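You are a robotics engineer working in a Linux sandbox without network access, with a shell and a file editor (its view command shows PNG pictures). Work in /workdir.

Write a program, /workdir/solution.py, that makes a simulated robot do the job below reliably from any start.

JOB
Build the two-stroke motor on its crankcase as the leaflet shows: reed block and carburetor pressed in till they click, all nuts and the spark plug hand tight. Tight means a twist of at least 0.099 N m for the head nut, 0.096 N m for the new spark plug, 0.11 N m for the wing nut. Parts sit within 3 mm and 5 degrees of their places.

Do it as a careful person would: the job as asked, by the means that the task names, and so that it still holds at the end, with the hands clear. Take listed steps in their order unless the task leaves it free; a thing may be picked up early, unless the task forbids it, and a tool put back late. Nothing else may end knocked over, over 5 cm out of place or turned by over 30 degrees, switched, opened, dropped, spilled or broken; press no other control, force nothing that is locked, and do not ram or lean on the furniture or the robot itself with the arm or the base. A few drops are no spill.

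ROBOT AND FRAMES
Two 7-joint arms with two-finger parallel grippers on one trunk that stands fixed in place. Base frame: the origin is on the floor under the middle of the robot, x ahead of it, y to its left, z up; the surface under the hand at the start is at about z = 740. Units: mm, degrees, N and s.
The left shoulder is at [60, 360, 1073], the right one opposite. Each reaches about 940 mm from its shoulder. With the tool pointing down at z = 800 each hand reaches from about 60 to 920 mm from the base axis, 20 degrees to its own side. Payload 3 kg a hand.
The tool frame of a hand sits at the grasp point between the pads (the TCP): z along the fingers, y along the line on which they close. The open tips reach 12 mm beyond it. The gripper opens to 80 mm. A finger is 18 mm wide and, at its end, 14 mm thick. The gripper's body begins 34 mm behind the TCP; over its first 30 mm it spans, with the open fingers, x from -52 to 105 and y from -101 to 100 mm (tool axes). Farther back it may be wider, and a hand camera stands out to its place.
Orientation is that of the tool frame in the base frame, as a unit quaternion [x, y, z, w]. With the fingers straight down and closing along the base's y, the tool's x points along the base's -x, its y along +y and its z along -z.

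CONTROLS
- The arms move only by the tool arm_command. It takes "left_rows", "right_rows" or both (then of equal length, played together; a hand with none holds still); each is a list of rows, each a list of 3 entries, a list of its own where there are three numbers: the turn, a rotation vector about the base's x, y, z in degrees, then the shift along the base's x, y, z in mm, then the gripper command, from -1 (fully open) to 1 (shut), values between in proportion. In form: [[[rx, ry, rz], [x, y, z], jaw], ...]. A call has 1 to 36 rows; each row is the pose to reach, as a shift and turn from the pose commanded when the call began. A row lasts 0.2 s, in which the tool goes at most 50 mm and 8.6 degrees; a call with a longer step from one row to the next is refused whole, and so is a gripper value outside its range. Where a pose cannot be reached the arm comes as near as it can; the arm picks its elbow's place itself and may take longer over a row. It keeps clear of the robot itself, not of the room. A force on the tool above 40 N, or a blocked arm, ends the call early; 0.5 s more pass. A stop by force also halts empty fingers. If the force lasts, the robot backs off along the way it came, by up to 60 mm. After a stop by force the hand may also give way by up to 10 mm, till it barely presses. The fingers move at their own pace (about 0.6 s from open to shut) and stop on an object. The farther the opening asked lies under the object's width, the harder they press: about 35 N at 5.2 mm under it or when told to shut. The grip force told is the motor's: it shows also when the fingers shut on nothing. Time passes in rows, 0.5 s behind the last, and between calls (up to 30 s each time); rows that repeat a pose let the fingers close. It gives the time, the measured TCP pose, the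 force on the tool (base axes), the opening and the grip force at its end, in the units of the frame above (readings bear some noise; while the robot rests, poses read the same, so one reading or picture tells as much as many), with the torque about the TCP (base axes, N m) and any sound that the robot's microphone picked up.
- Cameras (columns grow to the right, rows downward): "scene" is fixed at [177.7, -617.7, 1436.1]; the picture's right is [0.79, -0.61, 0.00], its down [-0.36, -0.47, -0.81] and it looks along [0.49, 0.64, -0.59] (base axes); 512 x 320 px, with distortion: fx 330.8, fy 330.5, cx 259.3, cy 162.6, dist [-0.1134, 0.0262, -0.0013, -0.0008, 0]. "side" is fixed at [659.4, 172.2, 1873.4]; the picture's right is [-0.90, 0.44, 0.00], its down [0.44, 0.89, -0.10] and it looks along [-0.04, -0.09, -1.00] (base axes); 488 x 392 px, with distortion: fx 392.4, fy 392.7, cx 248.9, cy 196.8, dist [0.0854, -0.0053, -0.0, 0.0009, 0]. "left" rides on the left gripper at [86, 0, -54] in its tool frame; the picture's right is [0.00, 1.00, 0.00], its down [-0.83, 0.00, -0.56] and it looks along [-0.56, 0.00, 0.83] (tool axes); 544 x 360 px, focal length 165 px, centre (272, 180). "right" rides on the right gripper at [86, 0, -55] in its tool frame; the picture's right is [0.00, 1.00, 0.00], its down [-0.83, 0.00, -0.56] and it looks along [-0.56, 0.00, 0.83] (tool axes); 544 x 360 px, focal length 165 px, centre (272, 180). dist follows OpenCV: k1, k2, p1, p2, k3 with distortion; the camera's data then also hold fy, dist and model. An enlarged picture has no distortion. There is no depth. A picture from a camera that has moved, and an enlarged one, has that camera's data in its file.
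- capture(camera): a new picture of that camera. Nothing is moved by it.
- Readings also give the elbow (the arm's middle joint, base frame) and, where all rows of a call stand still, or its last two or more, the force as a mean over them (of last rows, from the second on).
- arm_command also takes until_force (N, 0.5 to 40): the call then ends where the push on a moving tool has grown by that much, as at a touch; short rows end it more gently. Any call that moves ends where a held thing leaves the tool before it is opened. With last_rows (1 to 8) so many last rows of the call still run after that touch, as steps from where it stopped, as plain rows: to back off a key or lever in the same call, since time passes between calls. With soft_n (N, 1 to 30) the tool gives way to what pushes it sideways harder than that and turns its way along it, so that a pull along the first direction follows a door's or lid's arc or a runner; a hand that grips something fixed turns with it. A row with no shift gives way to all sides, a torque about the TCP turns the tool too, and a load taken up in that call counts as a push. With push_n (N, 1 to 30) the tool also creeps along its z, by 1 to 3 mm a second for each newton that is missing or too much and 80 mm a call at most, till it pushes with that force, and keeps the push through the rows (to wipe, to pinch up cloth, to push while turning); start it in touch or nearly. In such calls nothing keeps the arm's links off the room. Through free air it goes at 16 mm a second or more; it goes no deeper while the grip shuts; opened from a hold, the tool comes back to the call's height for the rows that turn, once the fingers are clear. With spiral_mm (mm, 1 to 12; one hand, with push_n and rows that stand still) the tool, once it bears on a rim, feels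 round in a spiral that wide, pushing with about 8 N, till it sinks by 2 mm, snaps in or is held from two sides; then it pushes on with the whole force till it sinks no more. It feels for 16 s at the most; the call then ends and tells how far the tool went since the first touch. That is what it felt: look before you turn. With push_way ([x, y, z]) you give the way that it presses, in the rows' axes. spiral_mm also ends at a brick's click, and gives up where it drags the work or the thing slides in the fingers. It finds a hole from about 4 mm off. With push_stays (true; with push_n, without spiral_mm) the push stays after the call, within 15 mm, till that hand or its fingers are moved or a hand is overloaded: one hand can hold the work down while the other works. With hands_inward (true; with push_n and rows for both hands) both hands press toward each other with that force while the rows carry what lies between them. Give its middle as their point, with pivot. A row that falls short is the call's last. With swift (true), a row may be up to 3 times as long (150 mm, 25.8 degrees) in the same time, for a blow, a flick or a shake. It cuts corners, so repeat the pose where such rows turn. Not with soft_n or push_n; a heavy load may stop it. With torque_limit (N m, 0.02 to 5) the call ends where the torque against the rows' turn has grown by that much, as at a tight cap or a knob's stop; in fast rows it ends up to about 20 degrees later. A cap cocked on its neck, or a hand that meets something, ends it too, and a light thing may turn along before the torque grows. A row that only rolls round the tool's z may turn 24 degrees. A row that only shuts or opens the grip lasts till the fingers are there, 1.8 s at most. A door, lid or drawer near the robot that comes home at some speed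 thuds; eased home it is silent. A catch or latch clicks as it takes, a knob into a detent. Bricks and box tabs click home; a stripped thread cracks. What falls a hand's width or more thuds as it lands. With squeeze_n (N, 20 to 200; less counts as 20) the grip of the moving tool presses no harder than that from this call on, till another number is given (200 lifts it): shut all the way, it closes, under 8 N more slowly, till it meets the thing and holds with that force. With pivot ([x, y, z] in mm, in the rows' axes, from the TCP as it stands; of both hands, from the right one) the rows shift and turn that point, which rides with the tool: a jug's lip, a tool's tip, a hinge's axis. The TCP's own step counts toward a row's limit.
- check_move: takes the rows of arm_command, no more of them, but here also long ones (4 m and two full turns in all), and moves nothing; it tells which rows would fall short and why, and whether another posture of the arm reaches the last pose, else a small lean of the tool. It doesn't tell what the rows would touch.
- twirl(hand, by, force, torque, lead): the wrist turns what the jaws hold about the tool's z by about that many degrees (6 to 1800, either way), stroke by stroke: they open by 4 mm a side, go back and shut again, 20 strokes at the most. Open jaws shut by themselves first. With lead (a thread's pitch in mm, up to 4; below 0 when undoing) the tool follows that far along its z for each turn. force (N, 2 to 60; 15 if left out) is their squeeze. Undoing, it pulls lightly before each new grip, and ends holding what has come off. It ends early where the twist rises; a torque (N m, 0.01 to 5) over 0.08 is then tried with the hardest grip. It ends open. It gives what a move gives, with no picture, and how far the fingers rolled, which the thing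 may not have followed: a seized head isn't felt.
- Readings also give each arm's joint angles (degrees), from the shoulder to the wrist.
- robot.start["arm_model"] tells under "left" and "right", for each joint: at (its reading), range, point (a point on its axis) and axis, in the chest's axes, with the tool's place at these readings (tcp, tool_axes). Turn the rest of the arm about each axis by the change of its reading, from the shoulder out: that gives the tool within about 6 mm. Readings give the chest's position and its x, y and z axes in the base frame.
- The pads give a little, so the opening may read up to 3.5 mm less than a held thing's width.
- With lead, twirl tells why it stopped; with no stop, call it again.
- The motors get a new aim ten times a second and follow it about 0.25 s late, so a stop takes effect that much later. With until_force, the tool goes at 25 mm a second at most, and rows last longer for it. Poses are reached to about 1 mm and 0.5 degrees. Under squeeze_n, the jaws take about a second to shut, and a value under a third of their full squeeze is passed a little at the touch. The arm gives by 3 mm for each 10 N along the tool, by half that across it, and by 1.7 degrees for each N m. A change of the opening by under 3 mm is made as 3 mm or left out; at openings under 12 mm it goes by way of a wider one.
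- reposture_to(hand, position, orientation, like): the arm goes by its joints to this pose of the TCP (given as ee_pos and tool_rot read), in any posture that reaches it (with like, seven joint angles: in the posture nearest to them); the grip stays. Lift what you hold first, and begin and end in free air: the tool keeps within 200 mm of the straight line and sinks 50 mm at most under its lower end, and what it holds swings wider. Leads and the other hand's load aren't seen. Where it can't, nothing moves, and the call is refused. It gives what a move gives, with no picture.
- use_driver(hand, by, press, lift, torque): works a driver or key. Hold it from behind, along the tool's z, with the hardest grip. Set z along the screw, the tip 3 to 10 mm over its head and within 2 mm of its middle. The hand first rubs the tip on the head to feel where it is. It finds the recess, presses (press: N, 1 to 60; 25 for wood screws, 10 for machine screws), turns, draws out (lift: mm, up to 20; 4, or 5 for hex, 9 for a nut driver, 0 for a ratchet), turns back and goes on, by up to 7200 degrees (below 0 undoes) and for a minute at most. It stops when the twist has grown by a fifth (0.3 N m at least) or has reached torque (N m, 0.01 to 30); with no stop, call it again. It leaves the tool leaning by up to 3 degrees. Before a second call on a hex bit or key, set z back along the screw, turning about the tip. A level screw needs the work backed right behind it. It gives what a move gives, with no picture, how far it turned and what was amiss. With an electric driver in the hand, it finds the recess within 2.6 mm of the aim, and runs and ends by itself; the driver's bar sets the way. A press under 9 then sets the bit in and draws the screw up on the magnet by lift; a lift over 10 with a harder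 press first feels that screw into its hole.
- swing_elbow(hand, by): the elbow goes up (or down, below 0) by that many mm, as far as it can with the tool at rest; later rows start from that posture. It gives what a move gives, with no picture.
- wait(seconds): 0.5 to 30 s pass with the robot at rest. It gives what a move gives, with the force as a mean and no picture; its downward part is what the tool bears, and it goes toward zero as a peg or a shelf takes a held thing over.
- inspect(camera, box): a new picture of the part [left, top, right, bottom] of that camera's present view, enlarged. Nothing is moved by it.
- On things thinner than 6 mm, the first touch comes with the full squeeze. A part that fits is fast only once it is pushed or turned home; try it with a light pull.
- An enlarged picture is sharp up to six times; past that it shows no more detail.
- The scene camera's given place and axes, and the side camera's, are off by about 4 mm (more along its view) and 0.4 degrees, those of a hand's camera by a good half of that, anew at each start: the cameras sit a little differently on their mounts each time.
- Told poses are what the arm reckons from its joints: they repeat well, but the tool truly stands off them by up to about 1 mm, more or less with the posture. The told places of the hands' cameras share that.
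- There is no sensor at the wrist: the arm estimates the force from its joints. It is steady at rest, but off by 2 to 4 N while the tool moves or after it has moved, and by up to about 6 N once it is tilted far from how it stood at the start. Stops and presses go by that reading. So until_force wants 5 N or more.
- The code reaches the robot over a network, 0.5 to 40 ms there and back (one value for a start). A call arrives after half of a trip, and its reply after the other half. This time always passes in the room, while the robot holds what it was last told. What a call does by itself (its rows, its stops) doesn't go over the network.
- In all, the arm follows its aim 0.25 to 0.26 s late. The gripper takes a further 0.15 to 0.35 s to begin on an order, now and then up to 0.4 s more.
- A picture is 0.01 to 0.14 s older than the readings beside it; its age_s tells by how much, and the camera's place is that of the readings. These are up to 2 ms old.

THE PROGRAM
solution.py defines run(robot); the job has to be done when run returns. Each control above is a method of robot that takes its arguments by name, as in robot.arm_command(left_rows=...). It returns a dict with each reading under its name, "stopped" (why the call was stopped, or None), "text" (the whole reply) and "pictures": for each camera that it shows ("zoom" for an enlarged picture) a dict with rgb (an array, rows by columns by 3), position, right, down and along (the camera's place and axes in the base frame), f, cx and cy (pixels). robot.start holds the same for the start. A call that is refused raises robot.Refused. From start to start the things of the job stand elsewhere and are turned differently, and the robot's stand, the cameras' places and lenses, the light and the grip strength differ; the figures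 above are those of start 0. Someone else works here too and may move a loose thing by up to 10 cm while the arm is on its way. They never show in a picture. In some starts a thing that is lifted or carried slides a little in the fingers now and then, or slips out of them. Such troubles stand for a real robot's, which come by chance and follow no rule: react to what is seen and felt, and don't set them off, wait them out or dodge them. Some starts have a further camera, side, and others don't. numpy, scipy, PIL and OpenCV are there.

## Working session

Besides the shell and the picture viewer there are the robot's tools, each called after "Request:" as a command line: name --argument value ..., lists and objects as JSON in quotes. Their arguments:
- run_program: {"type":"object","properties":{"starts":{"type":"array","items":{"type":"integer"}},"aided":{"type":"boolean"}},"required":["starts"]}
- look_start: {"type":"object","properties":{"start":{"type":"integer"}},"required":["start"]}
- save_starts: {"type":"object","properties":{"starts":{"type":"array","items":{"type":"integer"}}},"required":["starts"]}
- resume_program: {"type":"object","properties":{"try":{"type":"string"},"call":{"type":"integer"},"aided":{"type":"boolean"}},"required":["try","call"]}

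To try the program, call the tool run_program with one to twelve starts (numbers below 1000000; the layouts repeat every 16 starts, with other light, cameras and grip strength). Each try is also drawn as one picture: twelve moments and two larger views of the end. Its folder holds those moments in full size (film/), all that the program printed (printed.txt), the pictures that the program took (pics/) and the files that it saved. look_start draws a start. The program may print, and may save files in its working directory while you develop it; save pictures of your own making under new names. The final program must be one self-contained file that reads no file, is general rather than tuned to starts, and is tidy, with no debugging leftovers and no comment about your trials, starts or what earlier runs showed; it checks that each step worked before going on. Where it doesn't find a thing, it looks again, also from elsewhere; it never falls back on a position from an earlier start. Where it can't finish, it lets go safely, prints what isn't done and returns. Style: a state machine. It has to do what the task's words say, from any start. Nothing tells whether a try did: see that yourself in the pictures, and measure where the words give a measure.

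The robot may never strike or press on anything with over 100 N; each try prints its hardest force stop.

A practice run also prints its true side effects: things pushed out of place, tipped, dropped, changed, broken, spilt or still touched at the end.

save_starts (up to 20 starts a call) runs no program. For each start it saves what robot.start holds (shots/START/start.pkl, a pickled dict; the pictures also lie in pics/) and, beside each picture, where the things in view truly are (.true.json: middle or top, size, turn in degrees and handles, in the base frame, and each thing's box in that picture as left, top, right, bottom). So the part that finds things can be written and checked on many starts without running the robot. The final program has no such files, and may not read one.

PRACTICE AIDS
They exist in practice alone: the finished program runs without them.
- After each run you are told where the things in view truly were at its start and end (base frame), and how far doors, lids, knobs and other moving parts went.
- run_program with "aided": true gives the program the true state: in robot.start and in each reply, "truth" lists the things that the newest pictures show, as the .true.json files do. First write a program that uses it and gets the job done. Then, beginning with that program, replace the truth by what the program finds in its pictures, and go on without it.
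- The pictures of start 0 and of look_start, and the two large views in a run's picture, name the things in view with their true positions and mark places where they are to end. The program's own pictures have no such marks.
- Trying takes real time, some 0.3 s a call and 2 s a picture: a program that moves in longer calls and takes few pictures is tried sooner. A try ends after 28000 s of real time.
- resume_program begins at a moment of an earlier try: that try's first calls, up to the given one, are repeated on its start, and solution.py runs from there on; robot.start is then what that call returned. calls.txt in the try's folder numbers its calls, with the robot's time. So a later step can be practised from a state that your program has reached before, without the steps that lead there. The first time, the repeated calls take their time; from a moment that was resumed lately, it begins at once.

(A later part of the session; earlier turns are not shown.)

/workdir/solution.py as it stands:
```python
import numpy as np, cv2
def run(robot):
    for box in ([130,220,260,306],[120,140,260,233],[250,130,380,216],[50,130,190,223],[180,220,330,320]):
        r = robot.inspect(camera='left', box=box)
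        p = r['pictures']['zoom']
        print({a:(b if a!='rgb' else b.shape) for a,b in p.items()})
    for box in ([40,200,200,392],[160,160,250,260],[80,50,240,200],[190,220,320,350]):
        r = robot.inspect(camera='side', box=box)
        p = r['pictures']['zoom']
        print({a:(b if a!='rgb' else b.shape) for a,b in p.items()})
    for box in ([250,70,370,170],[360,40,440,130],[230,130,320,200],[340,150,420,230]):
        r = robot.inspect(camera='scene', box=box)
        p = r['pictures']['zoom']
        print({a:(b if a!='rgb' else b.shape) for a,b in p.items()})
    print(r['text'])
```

View /workdir/pics/scenes.png

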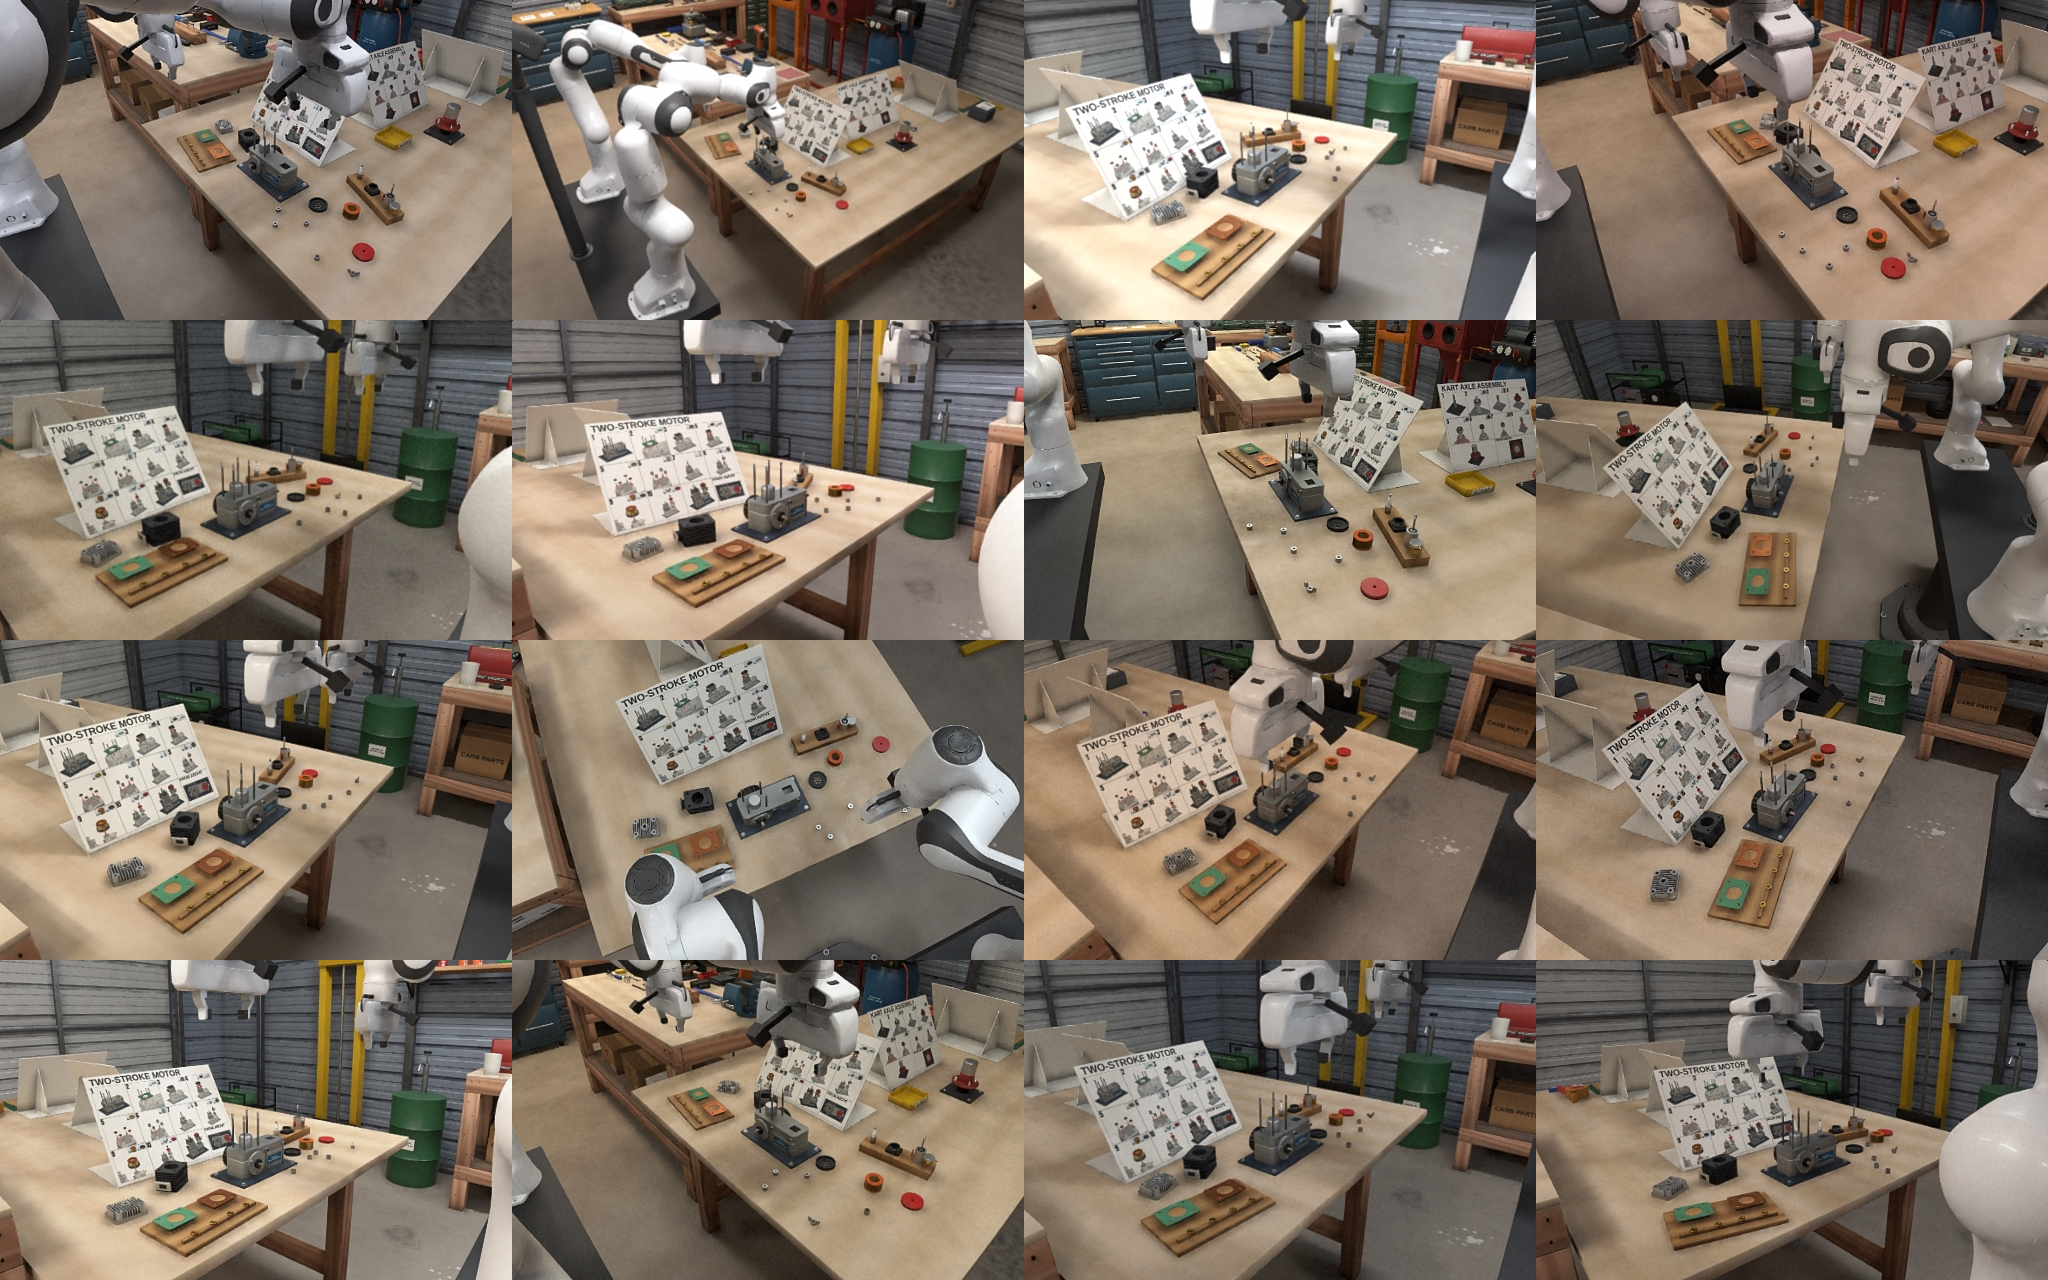

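```bash
cd /workdir; ls -R runs/002_start0 | head -60; cat runs/002_start0/calls.txt | head; python3 -c "
import pickle
for s in range(16):
    d=pickle.load(open(f'shots/{s}/start.pkl','rb'))
    print(s,d['left_ee_pos'],d['right_ee_pos'],d['left_tool_rot'],d['chest position'],[(k,p['rgb'].shape[:2],p['f']) for k,p in d['pictures'].items()])
"
```

```text
runs/002_start0:
calls.txt
film
film.png
pics
printed.txt
solution.py

runs/002_start0/film:
00_0s.png
01_0s.png
02_0s.png
03_0s.png
04_0s.png
05_0s.png
06_1s.png
07_1s.png
08_1s.png
09_1s.png
10_1s.png
11_1s.png

runs/002_start0/pics:
000_left.json
000_left.png
000_right.json
000_right.png
000_scene.json
000_scene.png
000_side.json
000_side.png
001_zoom.json
001_zoom.png
002_zoom.json
002_zoom.png
003_zoom.json
003_zoom.png
004_zoom.json
004_zoom.png
005_zoom.json
005_zoom.png
006_zoom.json
006_zoom.png
007_zoom.json
007_zoom.png
008_zoom.json
008_zoom.png
009_zoom.json
009_zoom.png
010_zoom.json
010_zoom.png
011_zoom.json
011_zoom.png
012_zoom.json
012_zoom.png
013_zoom.json
013_zoom.png
1 0.1 s inspect
2 0.1 s inspect
3 0.1 s inspect
4 0.2 s inspect
5 0.2 s inspect
6 0.3 s inspect
7 0.3 s inspect
8 0.4 s inspect
9 0.4 s inspect
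10 0.5 s inspect
0 [502.5, 224.3, 1106.6] [602.5, -225.4, 1131.9] [-0.001, 1.0, 0.0, 0.0] [0.0, 0.2, 1073.0] [('scene', (320, 512), 330.8), ('right', (360, 544), 164.9), ('left', (360, 544), 164.9), ('side', (392, 488), 392.4)]
1 [522.0, 273.4, 1058.0] [559.1, -188.1, 1095.4] [0.001, 1.0, 0.0, 0.0] [-0.0, 0.1, 1072.9] [('scene', (320, 512), 390.8), ('right', (360, 544), 164.9), ('left', (360, 544), 164.9), ('side', (392, 488), 423.8)]
2 [574.0, 306.0, 1157.5] [624.9, -228.2, 1078.3] [0.0, 1.0, 0.0, 0.0] [0.1, 0.1, 1072.9] [('scene', (320, 512), 368.7), ('right', (360, 544), 164.9), ('left', (360, 544), 164.9), ('side', (392, 488), 518.2)]
3 [466.0, 260.7, 1064.5] [498.9, -188.3, 1153.7] [0.001, 1.0, 0.0, 0.001] [0.0, 0.1, 1073.1] [('scene', (320, 512), 376.8), ('right', (360, 544), 164.9), ('left', (360, 544), 164.9), ('side', (392, 488), 421.5)]
4 [463.5, 239.6, 1124.1] [514.0, -168.6, 1087.7] [0.0, 1.0, 0.0, 0.0] [-0.1, -0.0, 1073.0] [('scene', (320, 512), 390.8), ('right', (360, 544), 164.9), ('left', (360, 544), 164.9), ('side', (392, 488), 354.4)]
5 [610.5, 95.9, 1125.2] [502.9, -363.6, 1117.9] [0.001, 1.0, 0.0, 0.0] [0.1, -0.0, 1073.0] [('scene', (320, 512), 390.8), ('right', (360, 544), 164.9), ('left', (360, 544), 164.9), ('side', (392, 488), 518.2)]
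6 [502.9, 244.3, 1083.6] [662.9, -196.6, 1088.4] [0.0, 1.0, 0.0, 0.0] [0.1, -0.1, 1073.0] [('scene', (320, 512), 373.4), ('right', (360, 544), 164.9), ('left', (360, 544), 164.9), ('side', (392, 488), 348.7)]
7 [462.1, 263.9, 1094.8] [578.8, -164.5, 1105.9] [0.0, 1.0, 0.0, 0.0] [-0.1, -0.1, 1073.0] [('scene', (320, 512), 311.1), ('right', (360, 544), 164.9), ('left', (360, 544), 164.9), ('side', (392, 488), 453.9)]
8 [541.9, 197.9, 1110.2] [587.2, -154.3, 1070.7] [0.0, 1.0, 0.0, 0.0] [0.1, -0.0, 1073.0] [('scene', (320, 512), 390.8), ('right', (360, 544), 164.9), ('left', (360, 544), 164.9), ('side', (392, 488), 319.2)]
9 [529.7, 301.1, 1061.3] [523.3, -172.1, 1091.9] [0.0, 1.0, 0.0, 0.001] [0.1, 0.0, 1073.1] [('scene', (320, 512), 390.8), ('right', (360, 544), 164.9), ('left', (360, 544), 164.9), ('side', (392, 488), 478.8)]
10 [535.3, 304.4, 1132.0] [622.8, -146.9, 1091.1] [0.0, 1.0, 0.0, 0.0] [0.1, -0.1, 1073.0] [('scene', (320, 512), 363.6), ('right', (360, 544), 164.9), ('left', (360, 544), 164.9), ('side', (392, 488), 423.4)]
11 [606.6, 281.4, 1159.6] [462.3, -225.2, 1081.5] [0.0, 1.0, 0.0, 0.0] [0.1, -0.1, 1072.9] [('scene', (320, 512), 378.5), ('right', (360, 544), 164.9), ('left', (360, 544), 164.9), ('side', (392, 488), 441.8)]
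12 [569.8, 306.3, 1159.1] [513.5, -204.7, 1086.7] [0.001, 1.0, 0.0, 0.001] [0.1, -0.0, 1072.9] [('scene', (320, 512), 386.3), ('right', (360, 544), 164.9), ('left', (360, 544), 164.9), ('side', (392, 488), 385.8)]
13 [579.6, 330.6, 1066.8] [553.3, -205.3, 1147.5] [-0.001, 1.0, 0.0, 0.0] [0.1, -0.1, 1073.2] [('scene', (320, 512), 372.9), ('right', (360, 544), 164.9), ('left', (360, 544), 164.9), ('side', (392, 488), 453.1)]
14 [507.8, 276.8, 1066.7] [585.6, -236.7, 1103.9] [0.0, 1.0, 0.0, 0.0] [-0.0, -0.1, 1073.1] [('scene', (320, 512), 384.2), ('right', (360, 544), 164.9), ('left', (360, 544), 164.9), ('side', (392, 488), 347.4)]
15 [568.1, 262.2, 1057.8] [632.9, -173.4, 1142.5] [-0.004, 1.0, 0.0, 0.0] [-0.3, -0.0, 1072.9] [('scene', (320, 512), 390.8), ('right', (360, 544), 164.9), ('left', (360, 544), 164.9), ('side', (392, 488), 496.1)]
```

```bash
cd /workdir; mkdir -p dev; cat > dev/base0.py <<'EOF'
import math, pickle
import numpy as np, cv2
from scipy.spatial.transform import Rotation as Rot

DOWN = np.array([[-1.,0,0],[0,1,0],[0,0,-1]])
def rz(d): return Rot.from_euler('z', d, degrees=True).as_matrix()
def ry(d): return Rot.from_euler('y', d, degrees=True).as_matrix()
def rx(d): return Rot.from_euler('x', d, degrees=True).as_matrix()

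class Rig:
    def __init__(s, robot):
        s.r = robot; s.last = robot.start; s.jaw = {'left':-1.,'right':-1.}; s.n=0; s.saved=[]
    def pose(s, h):
        return np.array(s.last[h+'_ee_pos'], float), Rot.from_quat(s.last[h+'_tool_rot']).as_matrix()
    def cmd(s, h, rows, **kw):
        s.last = s.r.arm_command(**{h+'_rows': rows}, **kw)
        if s.last['stopped']: print('STOPPED', s.last['stopped'])
        return s.last
    def move(s, h, p=None, R=None, jaw=None, step=45., astep=8., **kw):
        p0, R0 = s.pose(h)
        if jaw is not None: s.jaw[h] = jaw
        d = np.zeros(3) if p is None else np.array(p, float)-p0
        w = np.zeros(3) if R is None else Rot.from_matrix(R@R0.T).as_rotvec(degrees=True)
        n = max(1, math.ceil(np.linalg.norm(d)/step), math.ceil(np.linalg.norm(w)/astep))
        rows = [[(w*k/n).tolist(), (d*k/n).tolist(), s.jaw[h]] for k in range(1,n+1)]
        return s.cmd(h, rows, **kw)
    def zoom(s, cam, box):
        r = s.r.inspect(camera=cam, box=[float(b) for b in box]); return r['pictures']['zoom']
    def zoom_at(s, h, P, z=6):
        p, R = s.pose(h)
        c = p + R@np.array([86,0,-54.5]); q = R.T@(np.array(P,float)-c)
        x = q[1]; y = q@np.array([-0.8265,0,-0.563]); zz = q@np.array([-0.563,0,0.8265])
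        u = 272+164.9*x/zz; v = 180+164.9*y/zz
        w, hh = 272/z, 180/z
        u = np.clip(u,w,544-w); v=np.clip(v,hh,360-hh)
        return s.zoom(h, [u-w,v-hh,u+w,v+hh])
EOF
cat dev/base0.py > solution.py; cat >> solution.py <<'EOF'
def run(robot):
    g = Rig(robot)
    r = g.move('left', [760,190,1010], rz(-8)@ry(-25)@DOWN)
    print(r['text']); print(r.keys(), r['pictures'].keys())
    robot.capture(camera='left')
    for v in (60,120,180):
        for u in (140,230,320):
            g.zoom('left',[u,v,u+105,v+70])
EOF
```

```text
(no output)
```

Request:
run_program --starts '[0]' --aided true

```text
start 0: the program ran to its end; ended at 2 s after 11 calls; force stops 0; side effects: none; picture: runs/003_start0/film.png
truly, at the start (base frame, mm): base gasket middle [676.0, 365.0, 761.0], turned -98.0 degrees; finned cylinder middle [785.0, 240.0, 766.0], turned -101.0 degrees; head gasket middle [659.0, 246.0, 761.0], turned -98.0 degrees; cylinder head middle [776.0, 393.0, 754.0], turned -99.0 degrees; head washer middle [607.0, 390.0, 760.0], turned -98.0 degrees; head washer middle [599.0, 340.0, 760.0], turned -98.0 degrees; head washer middle [592.0, 291.0, 760.0], turned -98.0 degrees; head washer middle [585.0, 241.0, 760.0], turned -98.0 degrees; filter dish middle [754.0, -153.0, 745.0], turned -104.0 degrees; pleated filter middle [804.0, -238.0, 754.0], turned -108.0 degrees; filter cover middle [721.0, -350.0, 745.0], turned -101.0 degrees; head nut middle [603.0, -137.0, 746.0], turned -53.0 degrees; head nut middle [674.0, -187.0, 746.0], turned -42.0 degrees; head nut middle [648.0, -97.0, 746.0], turned -31.0 degrees; head nut middle [614.0, -288.0, 746.0], turned -33.0 degrees; new spark plug middle [929.0, -164.0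, 789.0], turned -106.0 degrees
truly, at the end (base frame, mm): base gasket middle [676.0, 365.0, 761.0], turned -98.0 degrees; finned cylinder middle [785.0, 240.0, 766.0], turned -101.0 degrees; head gasket middle [659.0, 246.0, 761.0], turned -98.0 degrees; cylinder head middle [776.0, 393.0, 754.0], turned -99.0 degrees; head washer middle [607.0, 390.0, 760.0], turned -98.0 degrees; head washer middle [599.0, 340.0, 760.0], turned -98.0 degrees; head washer middle [592.0, 291.0, 760.0], turned -98.0 degrees; head washer middle [585.0, 241.0, 760.0], turned -98.0 degrees; filter dish middle [754.0, -153.0, 745.0], turned -104.0 degrees; pleated filter middle [804.0, -238.0, 754.0], turned -108.0 degrees; filter cover middle [721.0, -350.0, 745.0], turned -101.0 degrees; head nut middle [603.0, -137.0, 746.0], turned -53.0 degrees; head nut middle [674.0, -187.0, 746.0], turned -42.0 degrees; head nut middle [648.0, -97.0, 746.0], turned -31.0 degrees; head nut middle [614.0, -288.0, 746.0], turned -33.0 degrees; new spark plug middle [929.0, -164.0, 789.0], turned -106.0 degrees
time: 2.0
left_ee_pos: [760.1, 189.2, 1010.9]
left_tool_rot: [0.068, 0.974, -0.014, 0.215]
left_wrist_force: [-0.1, -1.2, 1.8]
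left_moment: [0.12, 0.21, -0.02]
left_finger_gap: 80.0
left_finger_force: 0.1
left_joint angles: [7.9, 23.3, 6.4, 104.3, -10.3, 28.1, 13.3]
left_elbow: [256.9, 323.0, 1331.0]
right_ee_pos: [602.1, -225.2, 1132.4]
right_tool_rot: [-0.001, 1.0, 0.0, 0.001]
right_wrist_force: [-1.2, 0.0, 1.4]
right_moment: [-0.25, -0.08, 0.07]
right_finger_gap: 80.0
right_finger_force: 0.1
right_joint angles: [9.0, -0.2, 4.9, 109.7, 0.0, 70.5, 13.9]
right_elbow: [138.9, -340.0, 1389.1]
left joints allow a turn about the tool's z of: [250.0, -140.0]
chest position: [-0.3, 0.2, 1073.0]
chest axes: [[1.0, -0.0001, 0.0003], [0.0001, 1.0, 0.0], [-0.0003, 0.0, 1.0]]
dict_keys(['stopped', 'text', 'time', 'left_ee_pos', 'left_tool_rot', 'left_wrist_force', 'left_moment', 'left_finger_gap', 'left_finger_force', 'left_joint angles', 'left_elbow', 'right_ee_pos', 'right_tool_rot', 'right_wrist_force', 'right_moment', 'right_finger_gap', 'right_finger_force', 'right_joint angles', 'right_elbow', "left joints allow a turn about the tool's z of", 'chest position', 'chest axes', 'truth', 'pictures']) dict_keys([])
```

```bash
cd /workdir; ls runs/003_start0/pics | grep png; cat > dev/mont.py <<'EOF'
import sys, cv2, numpy as np, glob
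# usage: mont.py out cols rot(0/1) scale files...
out, cols, rot, sc = sys.argv[1], int(sys.argv[2]), int(sys.argv[3]), float(sys.argv[4])
ims=[]
for f in sys.argv[5:]:
    im=cv2.imread(f)
    if rot: im=im[::-1,::-1].copy()
    im=cv2.resize(im,(int(544*sc),int(360*sc)),interpolation=cv2.INTER_CUBIC if sc>1 else cv2.INTER_AREA)
    cv2.putText(im,f.split('/')[-1][:-4],(3,12),0,0.4,(0,255,255),1)
    ims.append(im)
while len(ims)%cols: ims.append(np.zeros_like(ims[0]))
cv2.imwrite(out,np.vstack([np.hstack(ims[i:i+cols]) for i in range(0,len(ims),cols)]))
EOF
python3 dev/mont.py pics/m.png 3 1 1 $(ls runs/003_start0/pics/*zoom.png | sort -r)
```

```text
000_left.png
000_right.png
000_scene.png
000_side.png
002_left.png
003_zoom.png
004_zoom.png
005_zoom.png
006_zoom.png
007_zoom.png
008_zoom.png
009_zoom.png
010_zoom.png
011_zoom.png
```

View /workdir/pics/m.png

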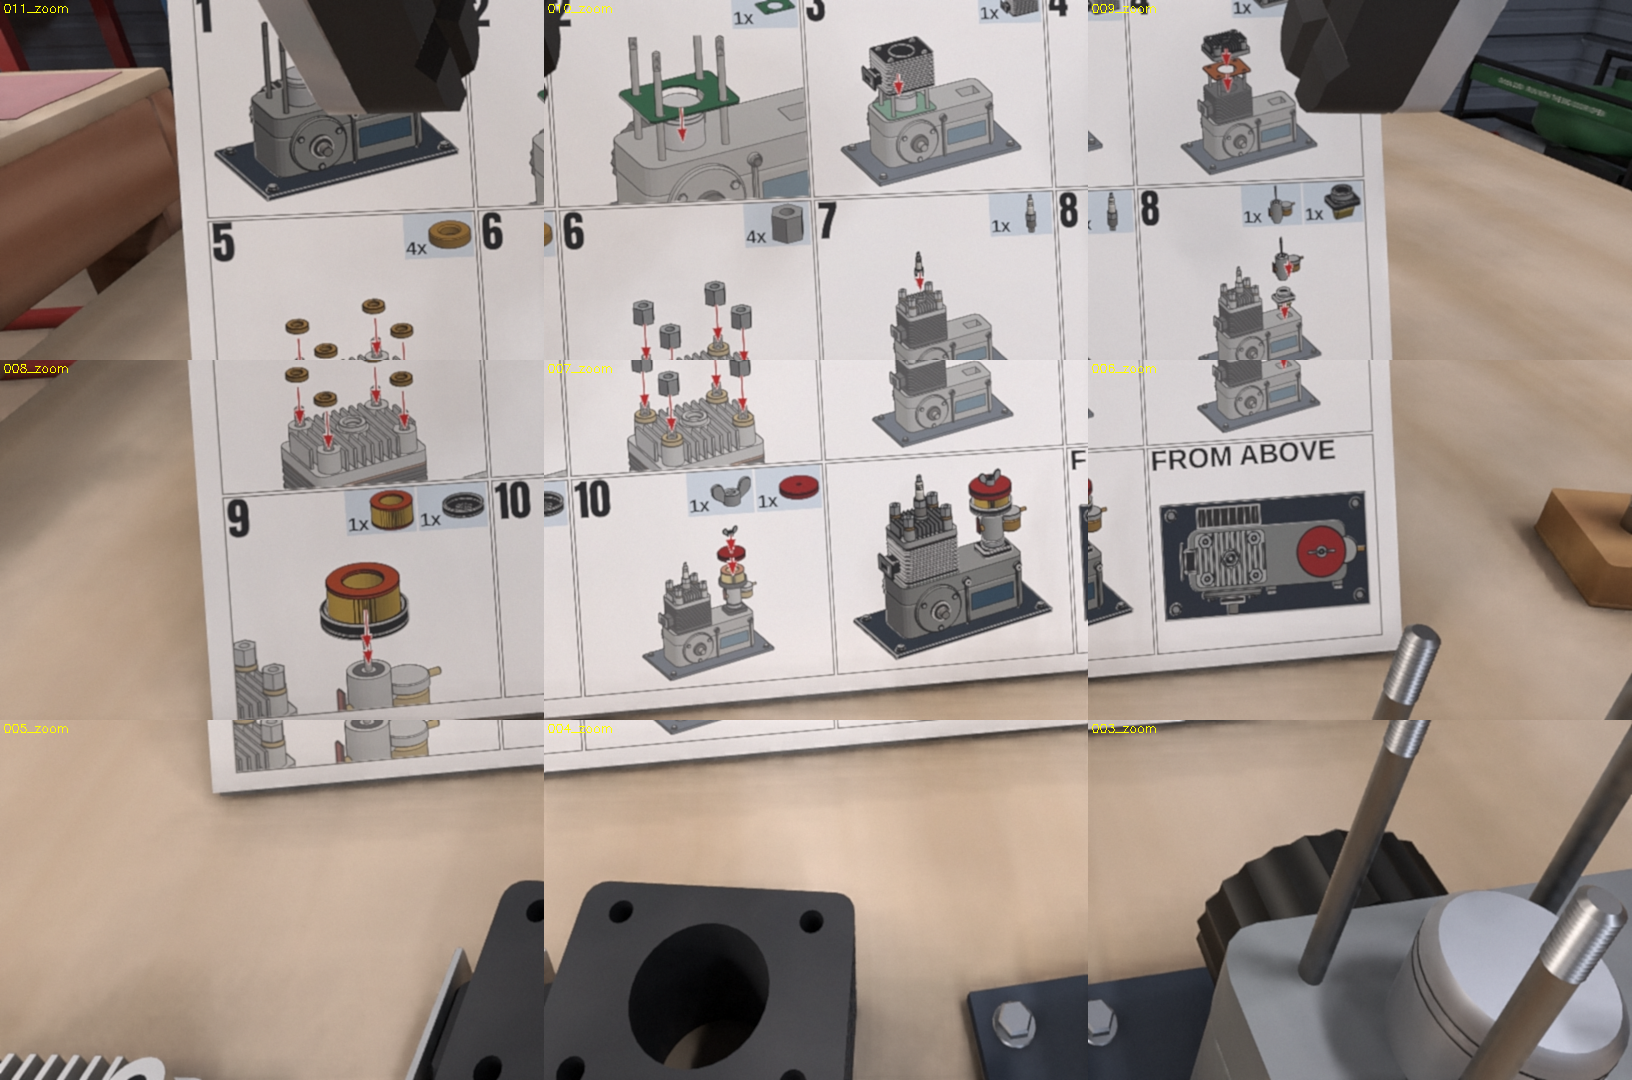

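```bash
cd /workdir; cat dev/base0.py > solution.py; cat >> solution.py <<'EOF'
def look(g,h,P,dist,yaw=0,tilt=0,z=3):
    R = rz(yaw)@ry(-tilt)@DOWN
    ax = R@np.array([-0.563,0,0.8265])
    c = np.array(P,float)-dist*ax
    p = c - R@np.array([86,0,-54.5])
    print(h,P,p)
    g.move(h,p,R)
    return g.zoom_at(h,P,z)
def run(robot):
    g = Rig(robot)
    look(g,'left',[725,40,850],260,-8,0,2.5)
    look(g,'left',[640,305,760],200,-8,-15,1.6)
    look(g,'left',[785,240,770],200,-8,-15,3)
    look(g,'left',[776,393,760],180,-8,-15,3)
    look(g,'left',[600,315,760],170,-8,0,4)
    look(g,'left',[676,365,760],170,-8,10,3)
    g.move('left',[600,350,1000],DOWN)
    look(g,'right',[915,-250,780],240,-15,0,2)
    look(g,'right',[754,-153,745],180,-15,0,5)
    look(g,'right',[804,-238,754],180,-15,0,4)
    look(g,'right',[721,-350,745],180,-15,0,5)
    look(g,'right',[665,-365,745],180,-15,0,6)
    look(g,'right',[614,-288,746],150,-15,0,6)
    print(g.last['truth'])
EOF
```

```text
(no output)
```

Request:
run_program --starts '[0]'

```text
start 0: the program crashed; ended at 23 s after 25 calls; force stops 0; side effects: none; picture: runs/004_start0/film.png
truly, at the start (base frame, mm): base gasket middle [676.0, 365.0, 761.0], turned -98.0 degrees; finned cylinder middle [785.0, 240.0, 766.0], turned -101.0 degrees; head gasket middle [659.0, 246.0, 761.0], turned -98.0 degrees; cylinder head middle [776.0, 393.0, 754.0], turned -99.0 degrees; head washer middle [607.0, 390.0, 760.0], turned -98.0 degrees; head washer middle [599.0, 340.0, 760.0], turned -98.0 degrees; head washer middle [592.0, 291.0, 760.0], turned -98.0 degrees; head washer middle [585.0, 241.0, 760.0], turned -98.0 degrees; filter dish middle [754.0, -153.0, 745.0], turned -104.0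 degrees; pleated filter middle [804.0, -238.0, 754.0], turned -108.0 degrees; filter cover middle [721.0, -350.0, 745.0], turned -101.0 degrees; head nut middle [603.0, -137.0, 746.0], turned -53.0 degrees; head nut middle [674.0, -187.0, 746.0], turned -42.0 degrees; head nut middle [648.0, -97.0, 746.0], turned -31.0 degrees; head nut middle [614.0, -288.0, 746.0], turned -33.0 degrees; new spark plug middle [929.0, -164.0, 789.0], turned -106.0 degrees
truly, at the end (base frame, mm): base gasket middle [676.0, 365.0, 761.0], turned -98.0 degrees; finned cylinder middle [785.0, 240.0, 766.0], turned -101.0 degrees; head gasket middle [659.0, 246.0, 761.0], turned -98.0 degrees; cylinder head middle [776.0, 393.0, 754.0], turned -99.0 degrees; head washer middle [607.0, 390.0, 760.0], turned -98.0 degrees; head washer middle [599.0, 340.0, 760.0], turned -98.0 degrees; filter dish middle [754.0, -153.0, 745.0], turned -104.0 degrees; pleated filter middle [804.0, -238.0, 754.0], turned -108.0 degrees; filter cover middle [721.0, -350.0, 745.0], turned -101.0 degrees; head nut middle [603.0, -137.0, 746.0], turned -53.0 degrees; head nut middle [674.0, -187.0, 746.0], turned -42.0 degrees; head nut middle [648.0, -97.0, 746.0], turned -31.0 degrees; head nut middle [614.0, -288.0, 746.0], turned -33.0 degrees; new spark plug middle [929.0, -164.0, 789.0], turned -106.0 degrees; reed block middle [910.0, -227.0, 766.0], turned -106.0 degrees; small carburetor middle [886.0, -310.0, 804.0], turned -106.0 degrees
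left [725, 40, 850] [ 665.20761401   48.40327184 1010.39      ]
left [640, 305, 760] [642.95448778 304.58477382 873.90916815]
left [785, 240, 770] [787.95448778 239.58477382 883.90916815]
left [776, 393, 760] [785.48832203 391.6665033  855.0281118 ]
left [600, 315, 760] [590.38449705 316.35137081 846.005     ]
left [676, 365, 760] [651.74130924 368.40933665 843.01226699]
right [915, -250, 780] [ 867.55372341 -237.2868085   923.86      ]
right [754, -153, 745] [ 739.18269782 -149.02971585  839.27      ]
right [804, -238, 754] [ 789.18269782 -234.02971585  848.27      ]
right [721, -350, 745] [ 706.18269782 -346.02971585  839.27      ]
right [665, -365, 745] [ 650.18269782 -361.02971585  839.27      ]
right [614, -288, 746] [ 615.49718503 -288.40116952  815.475     ]
Traceback (most recent call last):
  File "solution.py", line 60, in run
    print(g.last['truth'])
          ~~~~~~^^^^^^^^^
KeyError: 'truth'
```

```bash
cd /workdir; python3 dev/mont.py pics/m.png 3 1 1 $(ls runs/004_start0/pics/*zoom.png | sort)
```

```text
(no output)
```

View /workdir/pics/m.png

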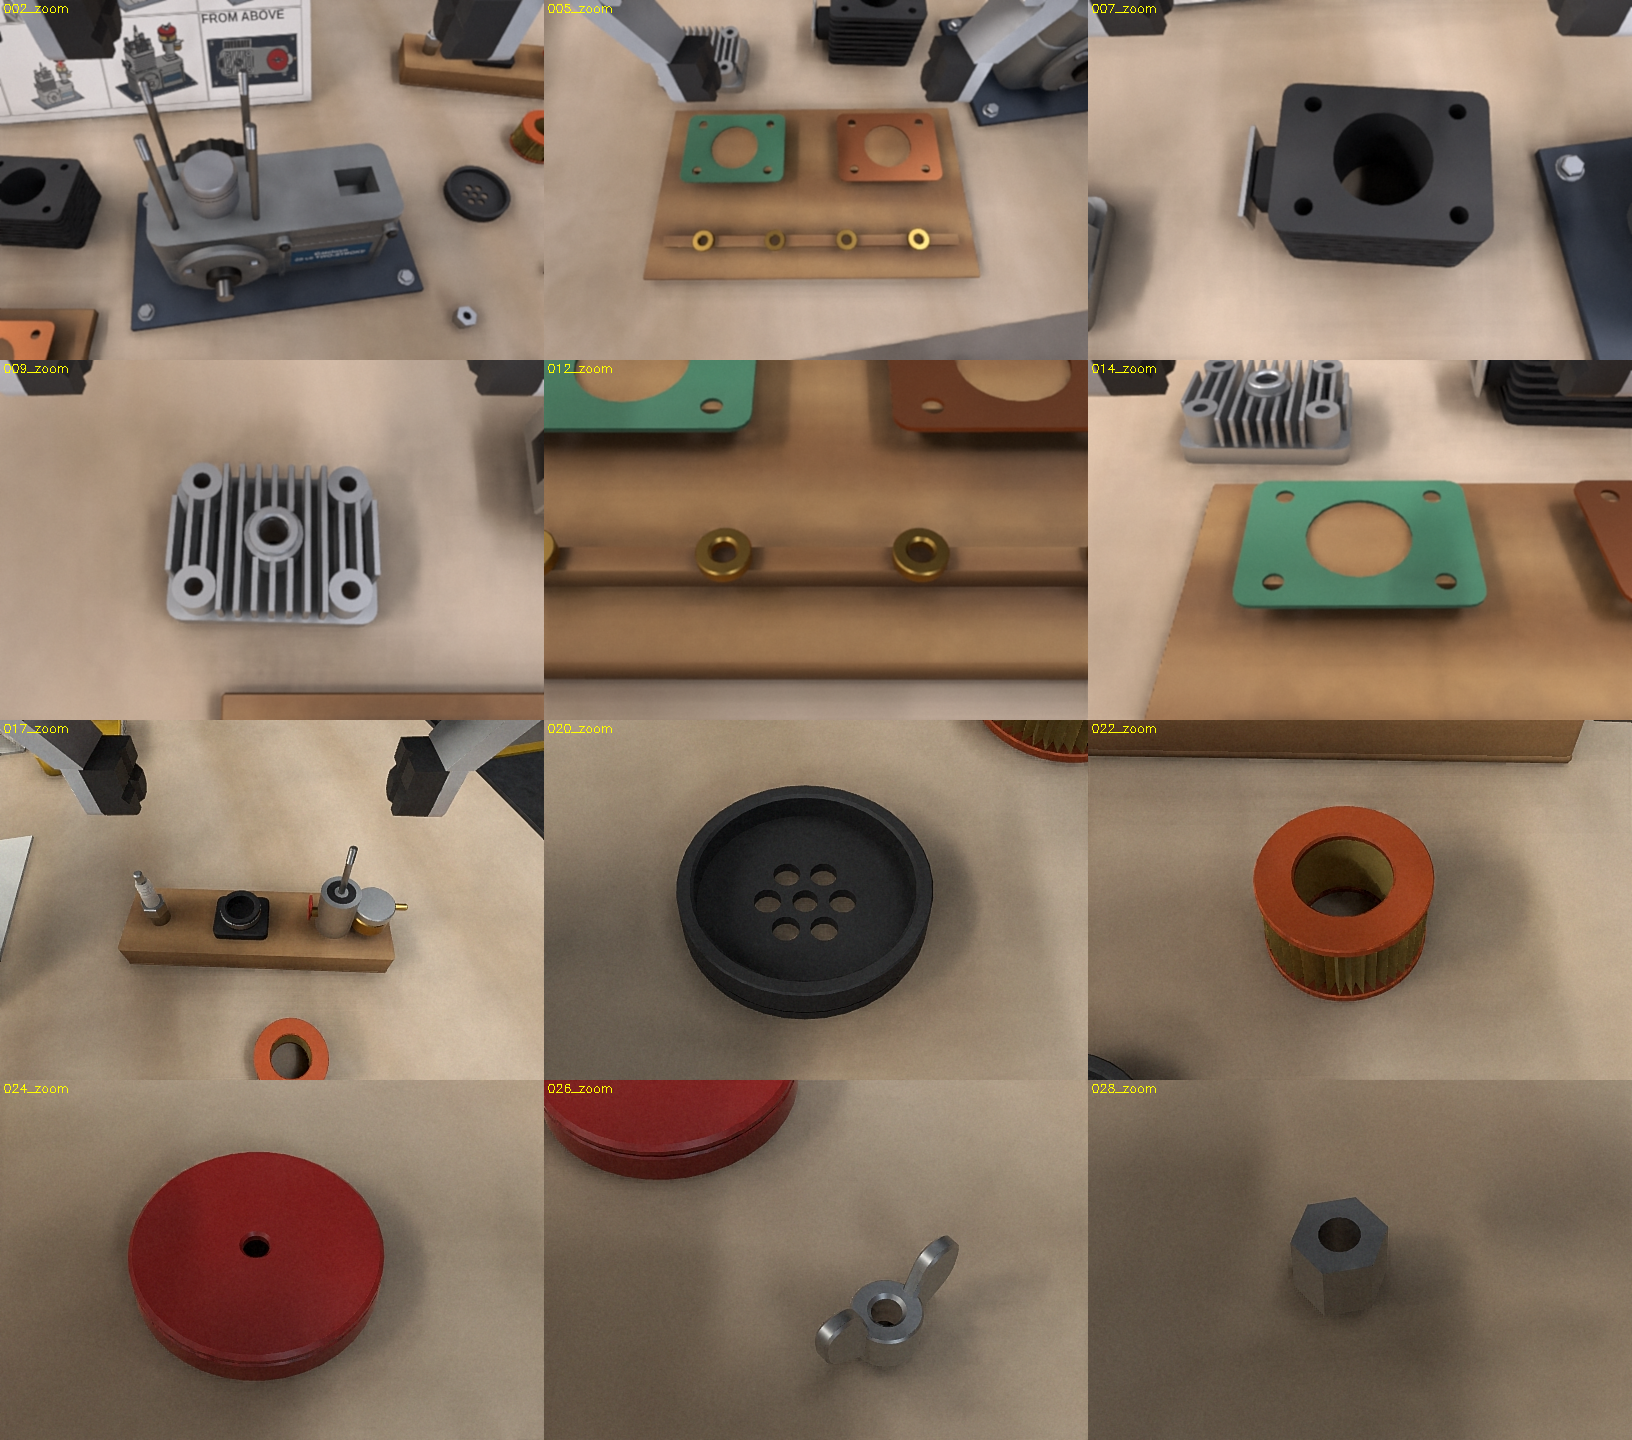

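View /workdir/runs/004_start0/film.png

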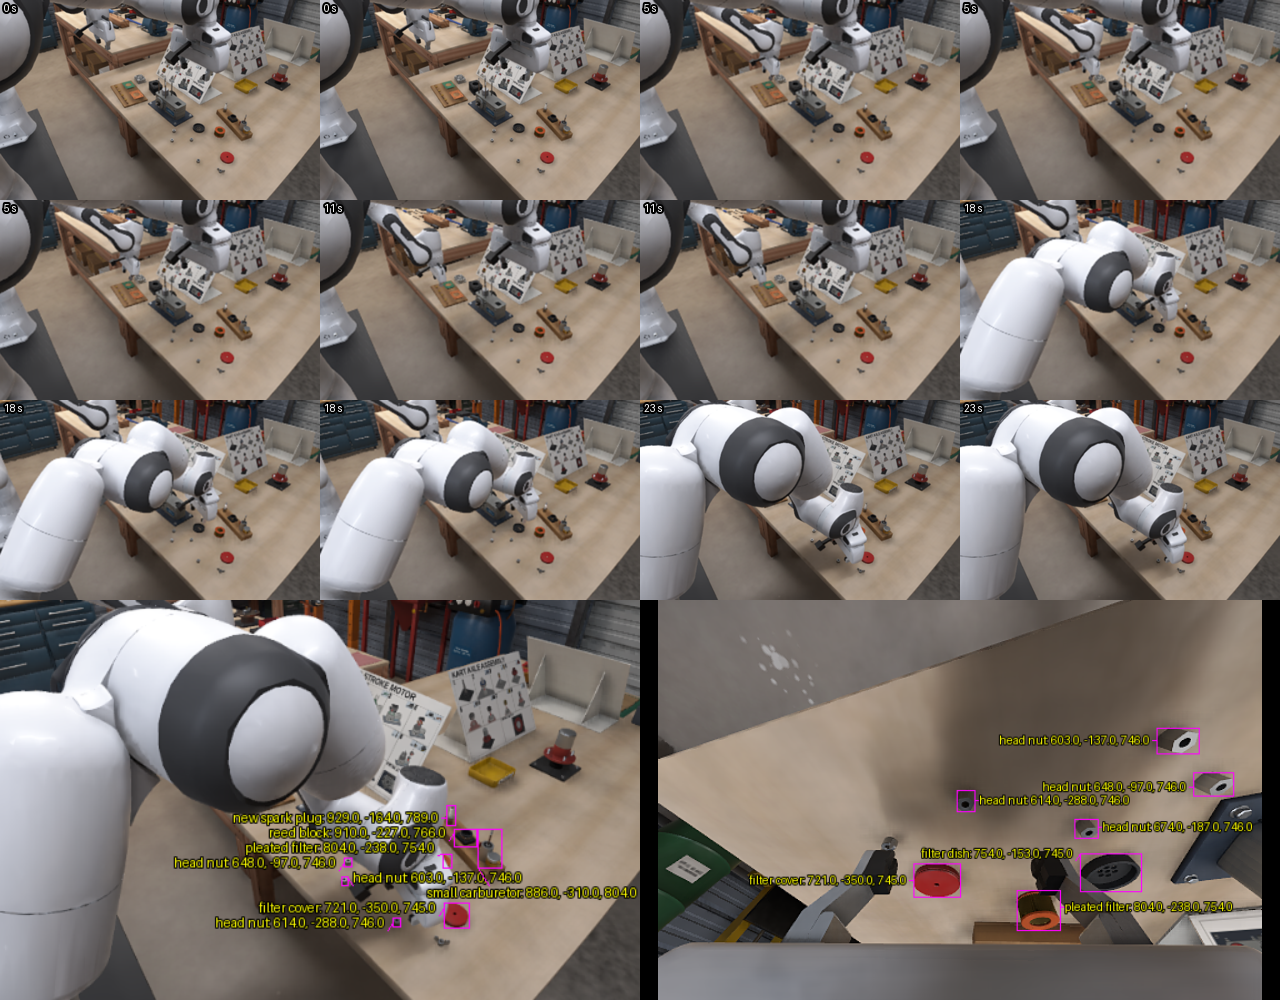

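```bash
cd /workdir; cat > dev/pic.py <<'EOF'
import json, glob, numpy as np, cv2
def load(path):
    d=json.load(open(path[:-4]+'.json'))
    p={k:(np.array(v,float) if isinstance(v,list) else v) for k,v in d.items()}
    p['rgb']=cv2.imread(path)[:,:,::-1].copy(); p['path']=path
    return p
def pics(run, kind='zoom'):
    d=glob.glob(f'/workdir/runs/{run:03d}_*')[0]
    return [load(f) for f in sorted(glob.glob(f'{d}/pics/*_{kind}.png'))]
def ray(p,u,v):
    d=p['along']+p['right']*(u-p['cx'])/p['f']+p['down']*(v-p['cy'])/p.get('fy',p['f'])
    return d/np.linalg.norm(d)
def onz(p,u,v,z):
    d=ray(p,u,v); return p['position']+d*(z-p['position'][2])/d[2]
def tri(obs):
    A=np.zeros((3,3));b=np.zeros(3)
    for p,u,v in obs:
        d=ray(p,u,v);M=np.eye(3)-np.outer(d,d);A+=M;b+=M@p['position']
    return np.linalg.solve(A,b)
EOF
python3 -c "
import sys; sys.path.insert(0,'dev')
from pic import *
np.set_printoptions(precision=1,suppress=True)
a=pics(4)[0]; b=pics(3)[0]
f=lambda p,u,v:(p,543-u,359-v)
print('stud', tri([f(a,141,141),f(b,1597-1088,905-720)]))
print('stud base', tri([f(a,175,178),f(b,1312-1088,975-720)]))
print('piston', tri([f(a,209,168),f(b,1513-1088,965-720)]))
for uv in [(133,328),(423,289),(395,165),(137,195)]: print('plate',onz(*f(a,*uv),746))
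for uv in [(333,171),(372,167),(381,193),(340,197),(175,227),(256,219)]: print('deck',onz(*f(a,*uv),812))
for uv in [(0,122),(310,100)]: print('leaf',onz(*f(a,*uv),740))
"

```

```text
stud [714.7 106.1 910. ]
stud base [753.9 106.3 820.5]
piston [737.1  79.4 849.9]
plate [673.8 151.9 746. ]
plate [673.2 -74.5 746. ]
plate [794.4 -89.6 746. ]
plate [792.9 154.3 746. ]
deck [750.6 -10.2 812. ]
deck [750.3 -40.4 812. ]
deck [726.6 -40.6 812. ]
deck [727.3 -10.1 812. ]
deck [718.7 108.1 812. ]
deck [717.5  52.1 812. ]
leaf [908.  302.5 740. ]
leaf [896.7 -26.5 740. ]
```

```bash
cd /workdir; cat dev/base0.py > solution.py; cat >> solution.py <<'EOF'
def view(g,h,P,back,up,yaw=0,tilt=0,z=3,via=None):
    R = rz(yaw)@ry(-tilt)@DOWN
    c = np.array(P,float)+rz(yaw)@np.array([-back,0,up])
    p = c - R@np.array([86,0,-54.5])
    if via: 
        p0,_=g.pose(h); g.move(h,[p0[0],p0[1],max(via,p0[2])]); g.move(h,[p[0],p[1],max(via,p[2])],R)
    g.move(h,p,R)
    g.move(h,p,R)
    q,Q=g.pose(h)
    print(g.n,h,np.round(p,1),np.round(q-p,1),np.round(Rot.from_matrix(Q@R.T).as_rotvec(degrees=True),2)); g.n+=1
    return g.zoom_at(h,P,z)
def run(robot):
    g = Rig(robot)
    G=[676,365,761]
    for a in [(0,130,-8,0),(80,110,-8,0),(40,120,50,0),(40,120,-70,0),(110,90,-8,20),(0,130,-8,-25),(40,220,-8,0)]:
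        view(g,'left',G,*a,z=2.6 if a[1]<200 else 4.5)
    for P,z,up in (([659,246,761],2.6,130),([592,291,761],6,110),([776,393,760],2.6,135),([785,240,775],2.3,150)):
        for a in [(0,up,-8,0),(90,up-15,-8,0),(90,up-15,70,0),(90,up-15,-90,0)]:
            view(g,'left',P,*a,z=z,via=900)
    for a in [(0,190,0,0),(110,150,0,0),(110,150,-60,0),(110,150,50,0)]:
        view(g,'left',[737,79,865],*a,z=2.5,via=980)
    g.zoom('left',[125,200,215,260]); g.zoom('left',[325,200,415,260])
    g.move('left',[550,350,1000],DOWN)
    for a in [(0,190,0,0),(110,150,0,0),(110,150,60,0),(110,150,-50,0)]:
        view(g,'right',[737,79,865],*a,z=2.5,via=980)
    for a in [(0,150,0,0),(90,140,0,0),(90,140,80,0)]:
        view(g,'right',[738,-25,820],*a,z=4,via=980)
    view(g,'right',[735,35,790],120,260,0,0,z=1.8,via=980)
    for P,z in (([929,-164,790],4),([910,-227,770],4),([886,-310,805],2.8)):
        for a in [(0,190,-16,0),(120,140,-16,0),(130,140,60,0),(160,50,-16,30)]:
            view(g,'right',P,*a,z=z,via=920)
    for P,z in (([754,-153,745],3.5),([804,-238,754],3.5),([721,-350,745],3.5),([665,-365,748],6),([614,-288,746],6)):
        for a in [(0,130,-16,0),(90,110,-16,0),(90,110,60,0)]:
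            view(g,'right',P,*a,z=z,via=860)
    view(g,'right',[665,-365,748],120,60,-16,20,z=6)
EOF
```

```text
(no output)
```

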